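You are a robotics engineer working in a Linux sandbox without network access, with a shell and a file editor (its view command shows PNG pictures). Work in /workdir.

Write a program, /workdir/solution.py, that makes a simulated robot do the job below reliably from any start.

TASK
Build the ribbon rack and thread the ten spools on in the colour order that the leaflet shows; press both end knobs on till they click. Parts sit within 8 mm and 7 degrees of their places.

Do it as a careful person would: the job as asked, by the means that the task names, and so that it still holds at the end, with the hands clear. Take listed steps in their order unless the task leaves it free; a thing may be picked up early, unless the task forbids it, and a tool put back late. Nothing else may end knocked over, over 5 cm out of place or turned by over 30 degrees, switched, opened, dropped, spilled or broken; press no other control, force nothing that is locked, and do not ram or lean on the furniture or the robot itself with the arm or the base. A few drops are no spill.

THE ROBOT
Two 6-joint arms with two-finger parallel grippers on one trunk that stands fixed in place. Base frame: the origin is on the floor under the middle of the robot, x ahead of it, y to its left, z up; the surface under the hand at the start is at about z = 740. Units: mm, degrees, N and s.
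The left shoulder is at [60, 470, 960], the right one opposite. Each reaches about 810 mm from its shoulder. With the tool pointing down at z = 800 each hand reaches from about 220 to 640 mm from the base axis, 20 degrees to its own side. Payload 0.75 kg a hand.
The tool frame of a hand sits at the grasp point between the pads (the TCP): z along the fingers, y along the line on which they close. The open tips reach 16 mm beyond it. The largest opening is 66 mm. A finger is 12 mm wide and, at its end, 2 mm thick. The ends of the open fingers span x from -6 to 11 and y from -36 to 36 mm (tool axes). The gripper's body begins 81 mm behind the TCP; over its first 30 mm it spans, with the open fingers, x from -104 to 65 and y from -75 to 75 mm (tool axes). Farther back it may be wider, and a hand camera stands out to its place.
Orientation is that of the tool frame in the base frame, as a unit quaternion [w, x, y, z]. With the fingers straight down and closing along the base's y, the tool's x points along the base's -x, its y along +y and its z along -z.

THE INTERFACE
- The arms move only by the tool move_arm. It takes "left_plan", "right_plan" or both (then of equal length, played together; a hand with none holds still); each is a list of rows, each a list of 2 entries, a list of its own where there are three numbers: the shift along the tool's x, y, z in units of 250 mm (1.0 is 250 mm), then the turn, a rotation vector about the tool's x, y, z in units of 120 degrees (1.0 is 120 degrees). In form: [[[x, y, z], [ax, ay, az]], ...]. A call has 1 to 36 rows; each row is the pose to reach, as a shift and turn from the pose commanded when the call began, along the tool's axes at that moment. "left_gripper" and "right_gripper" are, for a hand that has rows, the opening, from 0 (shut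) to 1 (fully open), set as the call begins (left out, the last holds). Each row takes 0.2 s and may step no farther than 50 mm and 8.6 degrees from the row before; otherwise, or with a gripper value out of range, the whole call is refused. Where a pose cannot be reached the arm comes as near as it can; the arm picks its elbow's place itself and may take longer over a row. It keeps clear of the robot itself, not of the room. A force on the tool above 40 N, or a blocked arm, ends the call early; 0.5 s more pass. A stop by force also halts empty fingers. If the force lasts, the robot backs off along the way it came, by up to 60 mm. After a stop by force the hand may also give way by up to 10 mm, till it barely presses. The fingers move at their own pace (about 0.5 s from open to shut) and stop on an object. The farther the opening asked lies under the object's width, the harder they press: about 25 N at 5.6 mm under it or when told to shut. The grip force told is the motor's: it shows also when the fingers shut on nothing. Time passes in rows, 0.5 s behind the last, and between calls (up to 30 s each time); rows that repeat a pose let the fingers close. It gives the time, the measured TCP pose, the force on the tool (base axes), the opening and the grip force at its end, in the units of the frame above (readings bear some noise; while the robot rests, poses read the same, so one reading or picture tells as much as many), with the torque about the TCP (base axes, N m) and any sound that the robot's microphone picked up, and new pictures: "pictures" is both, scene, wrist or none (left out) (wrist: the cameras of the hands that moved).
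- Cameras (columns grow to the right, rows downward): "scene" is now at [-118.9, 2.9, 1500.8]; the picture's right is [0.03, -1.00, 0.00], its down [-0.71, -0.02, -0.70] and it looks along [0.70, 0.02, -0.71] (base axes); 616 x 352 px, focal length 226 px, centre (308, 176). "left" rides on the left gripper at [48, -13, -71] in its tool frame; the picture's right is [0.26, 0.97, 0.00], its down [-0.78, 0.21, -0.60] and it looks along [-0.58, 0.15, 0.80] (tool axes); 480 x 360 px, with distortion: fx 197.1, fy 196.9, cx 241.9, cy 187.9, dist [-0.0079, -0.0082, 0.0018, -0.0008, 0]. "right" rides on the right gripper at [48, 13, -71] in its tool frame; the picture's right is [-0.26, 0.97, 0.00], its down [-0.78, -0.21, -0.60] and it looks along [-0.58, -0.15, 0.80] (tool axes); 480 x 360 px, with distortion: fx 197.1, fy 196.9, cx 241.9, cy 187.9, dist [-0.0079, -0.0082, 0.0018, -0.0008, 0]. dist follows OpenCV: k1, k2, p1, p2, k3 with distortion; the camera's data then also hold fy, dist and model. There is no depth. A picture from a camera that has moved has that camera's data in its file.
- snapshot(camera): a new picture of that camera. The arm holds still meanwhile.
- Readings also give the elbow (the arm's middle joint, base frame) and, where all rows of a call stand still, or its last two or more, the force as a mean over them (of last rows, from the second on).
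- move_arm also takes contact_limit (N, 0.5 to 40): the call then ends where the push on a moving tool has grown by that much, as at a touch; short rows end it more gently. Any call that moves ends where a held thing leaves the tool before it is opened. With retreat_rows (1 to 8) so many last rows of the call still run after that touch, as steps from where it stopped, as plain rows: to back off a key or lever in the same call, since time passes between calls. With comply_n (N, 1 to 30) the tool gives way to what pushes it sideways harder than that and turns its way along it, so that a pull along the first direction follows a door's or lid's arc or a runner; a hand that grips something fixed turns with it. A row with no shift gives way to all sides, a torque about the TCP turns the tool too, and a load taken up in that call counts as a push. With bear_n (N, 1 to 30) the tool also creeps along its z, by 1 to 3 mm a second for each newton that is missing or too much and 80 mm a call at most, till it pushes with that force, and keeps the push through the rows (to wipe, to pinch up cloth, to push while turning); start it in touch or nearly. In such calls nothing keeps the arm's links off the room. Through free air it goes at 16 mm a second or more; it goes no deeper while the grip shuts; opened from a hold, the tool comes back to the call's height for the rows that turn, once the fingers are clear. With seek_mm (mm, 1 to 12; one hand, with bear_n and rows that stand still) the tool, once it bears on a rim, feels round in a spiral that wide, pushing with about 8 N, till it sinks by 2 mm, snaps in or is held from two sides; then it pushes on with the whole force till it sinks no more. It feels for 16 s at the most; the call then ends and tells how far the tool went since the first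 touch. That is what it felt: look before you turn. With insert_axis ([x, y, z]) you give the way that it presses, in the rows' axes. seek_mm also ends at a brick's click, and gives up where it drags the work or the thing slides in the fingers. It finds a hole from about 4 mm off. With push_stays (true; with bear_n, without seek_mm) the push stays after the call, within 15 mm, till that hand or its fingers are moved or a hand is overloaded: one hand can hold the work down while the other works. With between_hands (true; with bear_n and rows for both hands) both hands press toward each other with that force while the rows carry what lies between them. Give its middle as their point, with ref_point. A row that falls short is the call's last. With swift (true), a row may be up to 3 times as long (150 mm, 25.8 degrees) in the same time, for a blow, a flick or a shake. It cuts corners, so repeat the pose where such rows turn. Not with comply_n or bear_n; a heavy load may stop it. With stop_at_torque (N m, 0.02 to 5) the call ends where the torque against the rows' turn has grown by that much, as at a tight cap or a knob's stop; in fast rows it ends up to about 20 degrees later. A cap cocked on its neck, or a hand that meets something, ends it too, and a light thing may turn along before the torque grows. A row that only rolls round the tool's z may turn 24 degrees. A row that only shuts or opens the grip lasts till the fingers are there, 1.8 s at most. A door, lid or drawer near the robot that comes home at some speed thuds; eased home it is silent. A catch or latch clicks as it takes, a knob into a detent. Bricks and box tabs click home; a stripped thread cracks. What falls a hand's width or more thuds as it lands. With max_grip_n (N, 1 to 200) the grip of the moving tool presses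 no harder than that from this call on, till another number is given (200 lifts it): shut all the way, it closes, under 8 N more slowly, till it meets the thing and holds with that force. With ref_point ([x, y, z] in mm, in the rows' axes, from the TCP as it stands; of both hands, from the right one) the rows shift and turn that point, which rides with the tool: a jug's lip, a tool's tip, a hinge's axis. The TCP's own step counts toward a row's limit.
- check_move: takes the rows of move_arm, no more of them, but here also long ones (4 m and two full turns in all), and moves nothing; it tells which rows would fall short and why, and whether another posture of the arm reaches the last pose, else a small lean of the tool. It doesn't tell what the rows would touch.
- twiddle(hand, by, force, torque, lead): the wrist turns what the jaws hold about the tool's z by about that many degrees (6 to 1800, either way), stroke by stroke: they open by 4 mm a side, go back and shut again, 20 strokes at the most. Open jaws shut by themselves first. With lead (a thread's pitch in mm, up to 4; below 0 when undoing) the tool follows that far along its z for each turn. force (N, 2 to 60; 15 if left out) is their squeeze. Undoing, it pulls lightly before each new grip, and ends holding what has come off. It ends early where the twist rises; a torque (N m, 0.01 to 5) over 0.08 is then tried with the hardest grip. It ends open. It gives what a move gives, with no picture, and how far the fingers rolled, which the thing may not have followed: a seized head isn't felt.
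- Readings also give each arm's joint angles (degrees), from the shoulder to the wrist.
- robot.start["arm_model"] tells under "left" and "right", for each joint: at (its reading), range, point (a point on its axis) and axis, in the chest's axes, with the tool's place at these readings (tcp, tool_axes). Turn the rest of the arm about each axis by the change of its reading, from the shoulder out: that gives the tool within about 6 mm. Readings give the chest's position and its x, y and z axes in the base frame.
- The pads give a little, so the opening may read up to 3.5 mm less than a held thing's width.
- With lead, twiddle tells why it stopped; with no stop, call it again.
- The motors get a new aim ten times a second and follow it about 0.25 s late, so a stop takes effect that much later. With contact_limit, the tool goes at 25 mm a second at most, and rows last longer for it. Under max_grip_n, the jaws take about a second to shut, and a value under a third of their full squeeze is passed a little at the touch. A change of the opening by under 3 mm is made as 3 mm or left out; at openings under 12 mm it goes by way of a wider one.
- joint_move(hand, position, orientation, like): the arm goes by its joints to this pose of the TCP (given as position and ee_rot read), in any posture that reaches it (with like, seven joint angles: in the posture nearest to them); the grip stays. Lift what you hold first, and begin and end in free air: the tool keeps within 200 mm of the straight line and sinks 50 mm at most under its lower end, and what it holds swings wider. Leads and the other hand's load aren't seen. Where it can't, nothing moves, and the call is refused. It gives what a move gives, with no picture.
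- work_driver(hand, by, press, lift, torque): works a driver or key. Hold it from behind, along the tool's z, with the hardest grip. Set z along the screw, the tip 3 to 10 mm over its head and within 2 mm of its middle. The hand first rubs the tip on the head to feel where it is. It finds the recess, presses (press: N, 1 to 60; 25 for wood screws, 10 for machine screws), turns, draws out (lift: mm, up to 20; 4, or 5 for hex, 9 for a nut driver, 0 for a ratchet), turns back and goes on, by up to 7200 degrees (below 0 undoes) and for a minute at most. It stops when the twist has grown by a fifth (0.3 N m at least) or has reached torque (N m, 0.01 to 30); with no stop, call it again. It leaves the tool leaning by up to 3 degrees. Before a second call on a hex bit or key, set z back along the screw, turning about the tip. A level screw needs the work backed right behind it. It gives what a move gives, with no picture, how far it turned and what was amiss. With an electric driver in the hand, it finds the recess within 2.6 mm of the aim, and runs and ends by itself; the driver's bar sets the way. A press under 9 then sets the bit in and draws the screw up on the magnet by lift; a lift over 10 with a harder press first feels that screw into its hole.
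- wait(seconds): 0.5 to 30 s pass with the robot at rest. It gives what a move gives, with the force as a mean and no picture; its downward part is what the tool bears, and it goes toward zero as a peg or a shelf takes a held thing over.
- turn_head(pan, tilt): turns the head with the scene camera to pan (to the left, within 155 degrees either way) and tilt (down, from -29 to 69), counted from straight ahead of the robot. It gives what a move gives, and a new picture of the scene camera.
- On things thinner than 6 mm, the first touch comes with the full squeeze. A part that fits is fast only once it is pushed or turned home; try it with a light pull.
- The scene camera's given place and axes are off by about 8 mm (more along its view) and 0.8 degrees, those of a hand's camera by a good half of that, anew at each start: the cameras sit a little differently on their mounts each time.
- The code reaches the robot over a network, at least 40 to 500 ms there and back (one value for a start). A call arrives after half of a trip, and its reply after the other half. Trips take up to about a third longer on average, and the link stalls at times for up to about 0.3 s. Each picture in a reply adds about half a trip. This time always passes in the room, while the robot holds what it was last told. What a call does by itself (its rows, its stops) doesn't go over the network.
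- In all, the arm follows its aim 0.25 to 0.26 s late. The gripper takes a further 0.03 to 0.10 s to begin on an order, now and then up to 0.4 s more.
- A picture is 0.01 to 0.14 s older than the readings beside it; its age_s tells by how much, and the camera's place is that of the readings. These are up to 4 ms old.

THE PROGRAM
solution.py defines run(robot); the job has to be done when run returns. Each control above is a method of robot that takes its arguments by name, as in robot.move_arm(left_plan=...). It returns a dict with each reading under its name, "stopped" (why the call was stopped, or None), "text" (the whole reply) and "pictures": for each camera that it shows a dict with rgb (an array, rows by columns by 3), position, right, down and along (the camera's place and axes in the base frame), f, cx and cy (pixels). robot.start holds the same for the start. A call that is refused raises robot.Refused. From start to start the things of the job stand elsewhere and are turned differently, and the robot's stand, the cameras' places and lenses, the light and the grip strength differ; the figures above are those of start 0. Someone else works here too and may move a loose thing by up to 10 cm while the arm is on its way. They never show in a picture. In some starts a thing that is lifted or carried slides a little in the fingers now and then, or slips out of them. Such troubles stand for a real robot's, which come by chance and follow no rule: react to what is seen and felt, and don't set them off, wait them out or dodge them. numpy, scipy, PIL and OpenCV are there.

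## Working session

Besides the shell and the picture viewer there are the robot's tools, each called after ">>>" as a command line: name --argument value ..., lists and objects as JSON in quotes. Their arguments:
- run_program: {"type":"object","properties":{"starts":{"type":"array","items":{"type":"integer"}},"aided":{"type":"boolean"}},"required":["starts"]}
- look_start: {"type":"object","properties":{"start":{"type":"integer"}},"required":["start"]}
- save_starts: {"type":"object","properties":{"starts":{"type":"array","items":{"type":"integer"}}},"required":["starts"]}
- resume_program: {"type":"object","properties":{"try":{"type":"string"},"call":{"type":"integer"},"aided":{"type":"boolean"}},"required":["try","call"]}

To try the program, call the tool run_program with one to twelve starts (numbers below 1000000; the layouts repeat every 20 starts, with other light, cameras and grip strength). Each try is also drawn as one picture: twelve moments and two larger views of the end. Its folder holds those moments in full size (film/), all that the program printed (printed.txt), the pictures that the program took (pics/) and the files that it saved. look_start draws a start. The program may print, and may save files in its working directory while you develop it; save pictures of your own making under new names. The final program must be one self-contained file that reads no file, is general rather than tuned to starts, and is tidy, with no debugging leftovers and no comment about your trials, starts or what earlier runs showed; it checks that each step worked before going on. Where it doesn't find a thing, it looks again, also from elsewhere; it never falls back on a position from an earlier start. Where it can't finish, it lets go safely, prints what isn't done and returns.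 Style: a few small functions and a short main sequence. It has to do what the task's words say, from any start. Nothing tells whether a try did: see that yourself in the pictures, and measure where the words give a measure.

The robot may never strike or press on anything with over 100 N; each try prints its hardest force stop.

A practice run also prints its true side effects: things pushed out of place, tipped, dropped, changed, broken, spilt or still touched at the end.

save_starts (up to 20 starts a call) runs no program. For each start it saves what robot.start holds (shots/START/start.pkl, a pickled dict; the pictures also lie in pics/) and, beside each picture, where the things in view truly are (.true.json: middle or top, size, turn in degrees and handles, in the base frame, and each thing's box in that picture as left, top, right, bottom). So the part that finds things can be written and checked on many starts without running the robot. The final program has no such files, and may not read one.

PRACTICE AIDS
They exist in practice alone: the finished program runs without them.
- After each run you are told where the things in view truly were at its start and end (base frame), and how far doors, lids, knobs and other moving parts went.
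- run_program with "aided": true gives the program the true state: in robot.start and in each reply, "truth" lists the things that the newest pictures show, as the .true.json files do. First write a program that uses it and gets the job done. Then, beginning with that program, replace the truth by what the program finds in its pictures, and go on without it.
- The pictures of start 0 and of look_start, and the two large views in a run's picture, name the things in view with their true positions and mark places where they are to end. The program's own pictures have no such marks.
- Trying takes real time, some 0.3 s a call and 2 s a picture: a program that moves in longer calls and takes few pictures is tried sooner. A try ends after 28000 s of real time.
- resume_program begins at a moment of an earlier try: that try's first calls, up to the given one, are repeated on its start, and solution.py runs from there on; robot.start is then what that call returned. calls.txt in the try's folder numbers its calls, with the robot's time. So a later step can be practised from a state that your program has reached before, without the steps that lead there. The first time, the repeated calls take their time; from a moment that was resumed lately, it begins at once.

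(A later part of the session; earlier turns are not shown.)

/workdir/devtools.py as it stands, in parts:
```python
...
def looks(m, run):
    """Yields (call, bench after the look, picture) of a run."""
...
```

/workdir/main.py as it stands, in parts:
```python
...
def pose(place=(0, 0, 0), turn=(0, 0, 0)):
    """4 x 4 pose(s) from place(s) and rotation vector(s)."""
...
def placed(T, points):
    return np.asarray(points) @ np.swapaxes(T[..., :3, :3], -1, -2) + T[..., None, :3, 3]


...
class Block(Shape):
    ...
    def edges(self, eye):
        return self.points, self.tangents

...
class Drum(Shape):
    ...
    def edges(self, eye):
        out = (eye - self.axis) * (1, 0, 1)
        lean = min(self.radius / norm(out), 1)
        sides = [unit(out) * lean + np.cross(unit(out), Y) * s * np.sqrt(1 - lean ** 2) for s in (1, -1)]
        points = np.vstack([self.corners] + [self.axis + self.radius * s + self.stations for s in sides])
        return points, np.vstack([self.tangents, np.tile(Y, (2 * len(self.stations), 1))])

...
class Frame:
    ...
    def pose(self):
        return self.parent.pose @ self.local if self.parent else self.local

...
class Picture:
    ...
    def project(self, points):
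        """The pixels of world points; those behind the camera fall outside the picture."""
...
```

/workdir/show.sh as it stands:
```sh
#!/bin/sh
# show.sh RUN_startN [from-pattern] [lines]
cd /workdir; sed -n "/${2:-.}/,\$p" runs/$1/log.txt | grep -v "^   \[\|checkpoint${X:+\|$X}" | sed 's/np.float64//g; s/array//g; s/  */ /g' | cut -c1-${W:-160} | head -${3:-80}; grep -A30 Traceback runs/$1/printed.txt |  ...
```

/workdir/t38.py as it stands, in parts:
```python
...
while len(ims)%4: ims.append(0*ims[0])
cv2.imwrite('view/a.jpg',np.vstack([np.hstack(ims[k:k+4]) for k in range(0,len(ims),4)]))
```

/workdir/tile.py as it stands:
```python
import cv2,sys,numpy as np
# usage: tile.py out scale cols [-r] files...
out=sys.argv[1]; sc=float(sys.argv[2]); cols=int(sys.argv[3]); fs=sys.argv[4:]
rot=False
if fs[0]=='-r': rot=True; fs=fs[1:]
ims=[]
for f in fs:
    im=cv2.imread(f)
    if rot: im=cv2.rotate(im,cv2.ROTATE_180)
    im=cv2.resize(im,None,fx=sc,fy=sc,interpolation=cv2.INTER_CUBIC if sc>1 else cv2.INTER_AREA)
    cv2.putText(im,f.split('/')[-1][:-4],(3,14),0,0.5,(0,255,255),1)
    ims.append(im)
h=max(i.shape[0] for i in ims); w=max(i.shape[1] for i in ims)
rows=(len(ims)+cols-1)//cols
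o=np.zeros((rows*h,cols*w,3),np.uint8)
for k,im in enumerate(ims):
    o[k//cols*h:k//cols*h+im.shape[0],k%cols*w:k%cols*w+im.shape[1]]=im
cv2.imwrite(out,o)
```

```bash
cd /workdir && python tile.py view/b.jpg 1 2 runs/033_start17/ov/{048,051}.jpg runs/033_start0/ov/$(grep -m1 -B1 'advance to 5' runs/033_start0/log.txt >/dev/null; grep -A30 '##### fit_rod' runs/033_start0/log.txt | grep -o '^\[[0-9]*\]' | sed -n 6p | tr -d '[]' | xargs printf '%03d').jpg runs/033_start9/ov/$(grep -A30 '##### fit_rod rod -43' runs/033_start9/log.txt | grep -o '^\[[0-9]*\]' | sed -n 6p | tr -d '[]' | xargs printf '%03d').jpg; for s in 0 1 5 19 9; do echo "--- $s";  X='choose\|grasp\|camera\|== p\|approach\|confirm' ./show.sh 033_start$s fit_rod 70 | grep 'held\|BLOCK\|feed\|####' | cut -c1-100 | head -24; done
```

```text
--- 0
##### fit_rod rod 43 time 139.9
 held [42.3 0.1 7.7] [57.3 -0. -0.23] base [-0.2 0.3 0. ] upr [-0. 0.1]
 held [42.2 0.1 8.1] [57.3 -0.11 -0.06] base [-0.1 0.3 0. ] upr [-0. 0.1]
 held [42.2 0.1 8.3] [57.3 -0.17 0. ] base [-0.1 0.3 0. ] upr [-0.1 0. ]
 held [42.2 0.1 8.3] [57.3 -0.17 0. ] base [-0.1 0.2 0. ] upr [-0.1 0. ]
 held [42.2 0.1 8.3] [57.3 -0.29 0.23] base [ 0.2 -0.4 -0.2] upr [-0.1 -0.1]
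 [68-76] feed 87: left -0.3
 [83-91] feed 78: left 2.1
##### fit_rod rod -43 time 222.7
 held [41.2 0.1 3.5] [57.3 -0.06 -0. ] base [-0. 0.1 -0.1] upr [-0.1 -0.2]
 held [41.2 0.2 3.3] [57.3 -0.06 0.06] base [-0. -2.2 0.1] upr [-0.1 -0.3]
 held [41.3 0.2 3.2] [57.3 -0.06 -0.11] base [ 0.1 -2.5 0.1] upr [-0.1 -0.3]
 held [41.3 0.1 3.2] [57.3 -0.11 -0.17] base [ 0.3 -2.4 0.2] upr [-0.1 -0.3]
 held [41.3 0. 2.9] [57.3 -0.23 -0.17] base [ 0.3 -2.3 0.3] upr [-0.1 -0.3]
 [115-124] feed 85: left 0.3
 [131-138] feed 74: left 1.6
--- 1
##### fit_rod rod 43 time 112.1
 held [42.4 0.4 5.6] [57.3 0.17 -0.46] base [-0.3 0.3 0. ] upr [-0.3 -0.1]
 held [42.1 0.3 5.1] [57.3 -0. -1.09] base [-0.2 0.3 0. ] upr [-0.4 -0.1]
 held [42.2 0.3 5.2] [57.3 0. -0.97] base [-0.2 0.3 0. ] upr [-0.4 -0.1]
 held [42.2 0.2 5.2] [57.3 -0. -0.97] base [-0.2 0.3 0. ] upr [-0.4 -0.1]
 held [42.1 0.1 5.1] [57.3 -0.17 -0.8 ] base [0. 0.3 0. ] upr [-0.4 -0.2]
 [63-78] feed 85: left 2.0
 [85-93] feed 80: left 1.5
##### fit_rod rod -43 time 199.3
 held [42. 0.2 2.2] [57.3 -0.11 -1.09] base [-0.1 0. -0.1] upr [-0.4 -0.3]
 held [41.9 -0.3 -0.1] [57.3 -0.63 -0.86] base [-0.3 -4.2 0.2] upr [-0.4 -0.3]
 held [41.9 -0.3 0.2] [57.3 -0.57 -0.86] base [-0.5 -4.2 0.3] upr [-0.4 -0.3]
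 held [41.9 -0.2 0.4] [57.3 -0.57 -0.8 ] base [-0.5 -4.1 0.3] upr [-0.4 -0.3]
 held [42. -0.1 0.6] [57.3 -0.63 -0.92] base [-0.6 -4. 0.5] upr [-0.4 -0.4]
 [115-126] feed 86: left 0.5
 [133-140] feed 73: left 1.7
--- 5
##### fit_rod rod 43 time 159.4
 held [41.8 0.3 4.4] [57.3 0.17 -0.4 ] base [-0.3 0.6 0. ] upr [0.1 0.4]
 held [41.5 0.3 4.4] [57.3 0.11 -0.34] base [-0.2 0.5 0. ] upr [0.1 0.3]
 held [41.5 0.3 4.3] [57.3 0.06 -0.34] base [-0.2 0.5 -0. ] upr [0.1 0.3]
 held [41.4 0.3 4.2] [57.3 0.06 -0.4 ] base [-0.2 0.5 -0. ] upr [0.1 0.3]
 held [41. 0.1 6.7] [57.3 -0.23 1.55] base [-0.1 -0.2 -0.1] upr [0. 0.1]
 [73-83] feed 87: left 2.5
 [90-99] feed 81: left 1.0
##### fit_rod rod -43 time 235.9
 held [41.9 -0.2 4.7] [57.3 -0.23 -0. ] base [-0.2 0.2 0. ] upr [-0. -0.1]
 held [41.8 -0.1 4.9] [57.3 -0.23 0.11] base [-0.2 0.2 0. ] upr [ 0. -0.1]
 held [41.8 -0.1 5. ] [57.3 -0.29 0.11] base [-0.2 0.2 0. ] upr [ 0. -0.1]
 held [41.8 -0.1 5. ] [57.3 -0.29 0.11] base [-0.2 0.2 0. ] upr [ 0. -0.]
 held [41.8 -0.1 4.9] [57.3 -0.29 0.46] base [-0.3 -0.5 0.1] upr [0. 0.]
 [121-131] feed 86: left 0.8
 [138-146] feed 77: left 1.3
--- 19
##### fit_rod rod 43 time 107.8
 held [42.5 0.6 2.8] [57.3 0.17 -0.29] base [-0.2 0.4 0. ] upr [0.2 0.1]
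 held [42.4 0.6 2.5] [57.3 -0.06 -0.52] base [-0.2 0.3 0. ] upr [0.1 0.1]
 held [42.4 0.6 2.5] [57.3 -0.17 -0.69] base [-0.1 0.3 0. ] upr [0.1 0.1]
 held [42.4 0.6 2.4] [57.3 -0.17 -0.69] base [-0.1 0.3 -0. ] upr [0.1 0.1]
 held [42.4 0.5 2.4] [57.3 -0.34 -0.74] base [ 0.2 -0.5 -0.2] upr [0.2 0.2]
 [56-66] feed 89: left 1.2
 [73-81] feed 78: left 1.2
##### fit_rod rod -43 time 181.1
 held [43.4 0.4 5.4] [57.3 -0.06 -0.34] base [-0.3 -0.1 -0.1] upr [0.1 0.1]
 held [43.3 0.4 5.1] [57.3 -0.11 -0.4 ] base [-0.3 -0.1 -0.1] upr [0.1 0.1]
 held [43.3 0.5 5.2] [57.3 -0.11 -0.34] base [-0.2 -0.1 -0.1] upr [0.2 0.1]
 held [43.3 0.5 5.2] [57.3 -0.11 -0.4 ] base [-0.2 -0.1 -0.1] upr [0.2 0.1]
 held [43.3 0.6 5.2] [57.3 -0.11 -0.23] base [-0.4 -1. -0. ] upr [0.2 0.1]
 [103-112] feed 86: left 0.6
 [119-127] feed 78: left 1.2
--- 9
##### fit_rod rod 43 time 235.9
 held [41.4 0.1 9.3] [57.3 -0.29 0.29] base [-0.1 0.2 -0. ] upr [-0.1 0.2]
 held [41.5 0.1 9.3] [57.3 -0.34 0.23] base [-0.1 0.2 -0. ] upr [-0.1 0.1]
 held [41.5 0.1 9.4] [57.3 -0.4 0.23] base [-0.1 0.2 -0. ] upr [-0.1 0.1]
 held [41.9 0.1 9.4] [57.3 -0.34 0.4 ] base [-0.2 0.1 -0. ] upr [-0.1 0.1]
 held [41.9 -0. 8.2] [57.3 -0.52 -0.34] base [-0.4 -0.4 -0.1] upr [-0.1 -0. ]
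 [139-156] feed 88: left 3.6
 [164-173] feed 79: left 2.4
##### fit_rod rod -43 time 352.4
 held [43.7 0.1 2.4] [56.61 -2.29 -8.48] base [ 0. -0.4 -0.1] upr [-0.1 -0.1]
 held [43.6 0.2 2.9] [56.61 -2.46 -8.59] base [ 0. -0.4 -0.1] upr [-0.1 -0.1]
 held [43.6 0.2 3.2] [56.61 -2.52 -8.59] base [ 0. -0.4 -0.1] upr [-0.1 -0.1]
 held [43.6 0.3 3.4] [56.61 -2.52 -8.59] base [ 0. -0.4 -0.1] upr [-0.1 -0.1]
 advance to -6: at -2.1 [ 2.5 -0.2] tilt [-0.1 -0.1 0.3] F [-10.7 5.1 0.2] BLOCKED
 held [43.5 0.4 3.6] [56.61 -2.46 -8.42] base [-0. -0.8 -0.1] upr [-0.1 0. ]
 held [43.5 0.4 3.6] [56.61 -2.52 -8.59] base [-0. -0.8 -0.1] upr [-0.1 -0. ]
 held [43.6 0.4 3.7] [56.56 -2.52 -8.65] base [-0. -0.9 -0.1] upr [-0.1 -0. ]
 advance to -6: at -1.7 [0.8 1.1] tilt [0.3 0.1 0.1] F [-6.7 4.2 1.7] BLOCKED
 held [43.4 0.5 4.2] [56.67 -2.41 -8.08] base [-0.1 -1. -0. ] upr [-0.1 -0.1]
 held [43.2 0.5 4.2] [56.73 -2.35 -7.56] base [-0.1 -1.1 0. ] upr [-0.1 -0.1]
 held [43.1 0.5 4.2] [56.78 -2.23 -7.22] base [-0.2 -1.4 0.1] upr [-0.1 -0.1]
 advance to -6: at -1.0 [ 1.5 -3.1] tilt [0.4 0.1 0.2] F [-8.9 4.7 1. ] BLOCKED
 held [43. 0.6 4.5] [56.9 -2.01 -6.36] base [-0.2 -1.9 0.1] upr [-0.1 -0.2]
 held [42.9 0.6 4.3] [56.96 -1.89 -6.07] base [-0.2 -1.9 0.1] upr [-0.1 -0.3]
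```

View /workdir/view/b.jpg

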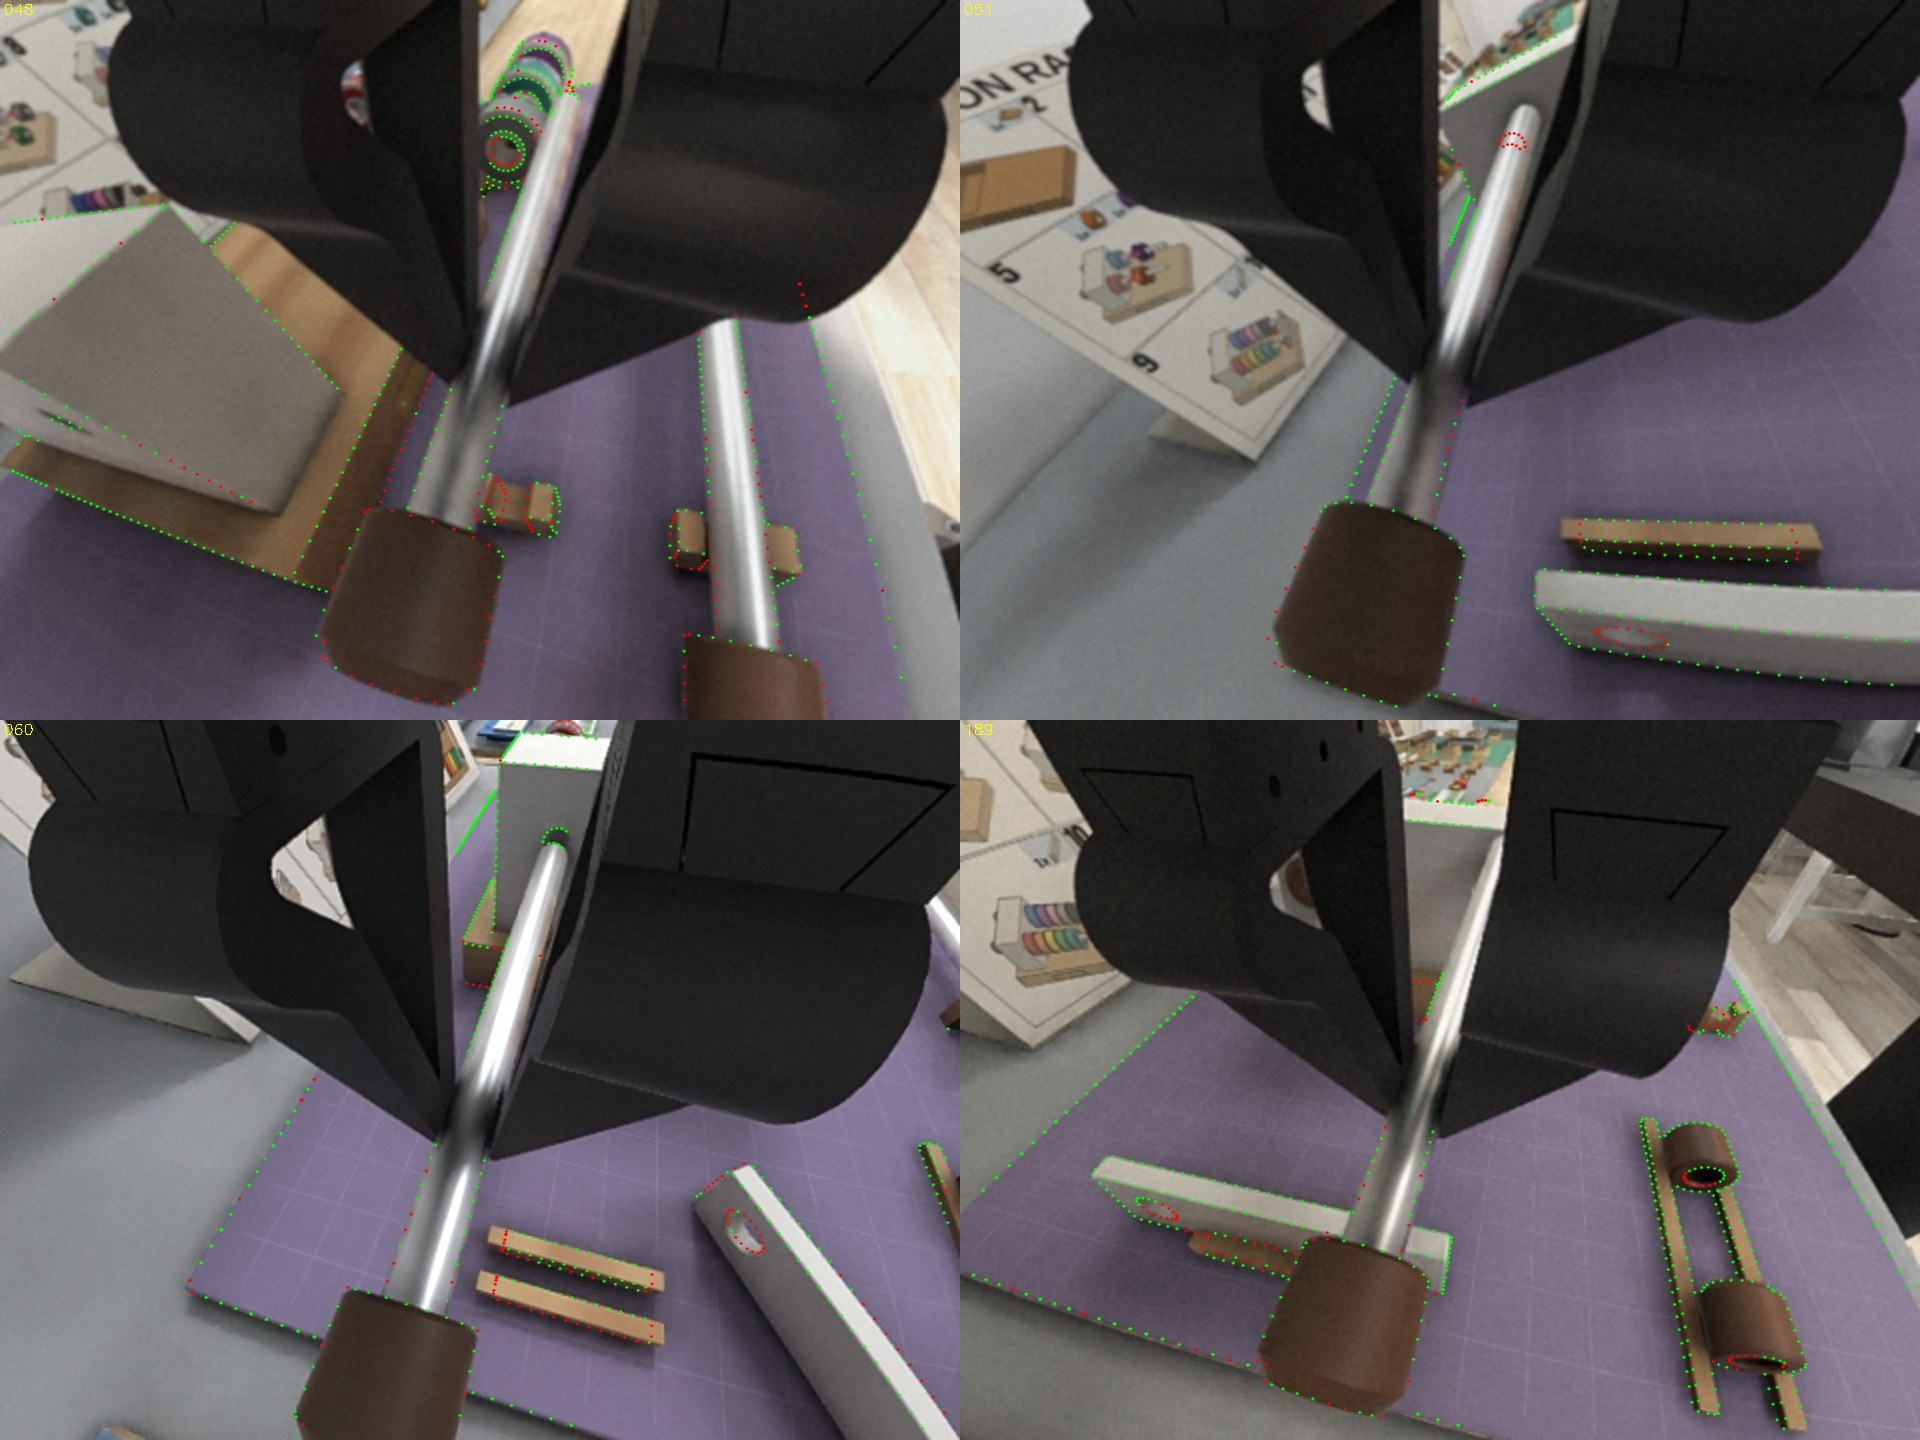

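```bash
cd /workdir && cat > t40.py <<'E'
from devtools import *
import main as m
from main import *
ims=[]
for run,c,(cx,cy) in (('033_start17',48,(210,300)),('033_start0',60,(195,315)),('033_start9',131,(195,305)),('033_start19',49,(195,305))):
  for call,bench,p in looks(m,run):
    if call>=c and bench.left.held:
        s=7; half=64
        im=cv2.resize((255*(p.rgb/255)**.6).astype(np.uint8)[...,::-1],None,fx=s,fy=s,interpolation=cv2.INTER_CUBIC)
        eye=p.pose[:3,3]; body=bench.left.held; T=body.pose
        pts=np.vstack([sh.edges((eye-T[:3,3])@T[:3,:3])[0] for sh in body.shapes])
        for u in p.project(placed(T,pts)):
            cv2.circle(im,tuple(np.round(((u+.5)*s-.5)*16).astype(int)),30,(0,255,0),-1,cv2.LINE_AA,4)
        cy=min(cy,360-half)
        ims.append(cv2.rotate(im,cv2.ROTATE_180)[(cy-half)*s:(cy+half)*s,(cx-half)*s:(cx+half)*s].copy()); print(run,call,bench.left.camera.local[:3,3],p.focal); break
cv2.imwrite('view/a.jpg',np.vstack([np.hstack(ims[k:k+2]) for k in range(0,len(ims),2)]))
E
python t40.py;  ./show.sh 033_start5 . 26
```

```text
033_start17 48 [ 52.82  -9.63 -68.49] [197.1 196.9]
033_start0 60 [ 45.93 -12.35 -70.78] [197.1 196.9]
033_start9 131 [ 52.81 -15.73 -75.64] [197.1 196.9]
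033_start19 56 [ 46.91 -13.42 -70.28] [197.1 196.9]
##### survey time 0.0
[5] head camera 0.6s kit:1235/0.75/0.52
[6] right camera 1.3s kit:865/0.56/0.63 green:89/0.08/0.18! black:93/0.02/0.23! orange:80/0.05/0.15! purple:55/0.02/0.16! grey:46/0.09/0.41!
[7] right camera 0.6s kit:542/0.66/0.72 green:88/0.11/0.32! black:91/0.13/0.42! orange:15/0.67/0.25! purple:65/0.12/0.22! teal:89/0.11/0.31! yellow:69/0.19/0.28
[8] right camera 0.4s kit:803/0.51/0.64 green:15/0.33/0.23! black:45/0.20/0.42! orange:62/0.13/0.24! purple:15/0.20/0.11! teal:81/0.09/0.20! grey:82/0.16/0.52! 
[10] left camera 0.7s kit:696/0.51/0.68 teal:48/0.17/0.27! grey:73/0.11/0.55! yellow:53/0.13/0.31! blue:62/0.19/0.22! red:58/0.17/0.28! pink:57/0.21/0.21!
[11] left camera 0.6s kit:514/0.61/0.72
[12] left camera 1.8s kit:668/0.38/0.60? knob:26/0.19/0.17! orange:36/0.22/0.14! purple:20/0.15/0.13! teal:36/0.36/0.20! yellow:24/0.42/0.19! blue:32/0.19/0.18!
[13] left camera 0.4s kit:482/0.38/0.58?
!! [13] FAILURE in survey: the kit is not to be seen @ ['survey']
== recover
##### survey time 56.7
[20] head camera 1.9s kit:1226/0.76/0.52
[21] right camera 0.7s kit:966/0.81/0.72
[22] right camera 0.8s kit:531/0.84/0.78
[23] right camera 0.4s kit:771/0.82/0.76
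[25] left camera 0.3s kit:714/0.79/0.76
[26] left camera 0.4s kit:577/0.85/0.57
[27] left camera 0.3s kit:331/0.59/0.55
[28] left camera 0.7s kit:850/0.80/0.54 green:25/0.92/0.10! orange:41/0.46/0.21! purple:20/0.90/0.17! teal:32/0.59/0.22! grey:51/0.22/0.42! blue:27/0.56/0.21! r
== find upright
 [28-28] locate (([ 4.07, 94.56, -1.45, 1.01, 1.34, -0.32]), (0.85))
[29] left camera 0.4s kit:576/0.85/0.73 upright:165/0.81/0.77
 [28-29] find [ 4.75 92.67 0.47 0.39 0.01 -0.07]
== find tie bar
 [29-29] locate (([ 4.26, 175.84, 14.46, 0.72, 0.48, 179.68]), (1.0))
```

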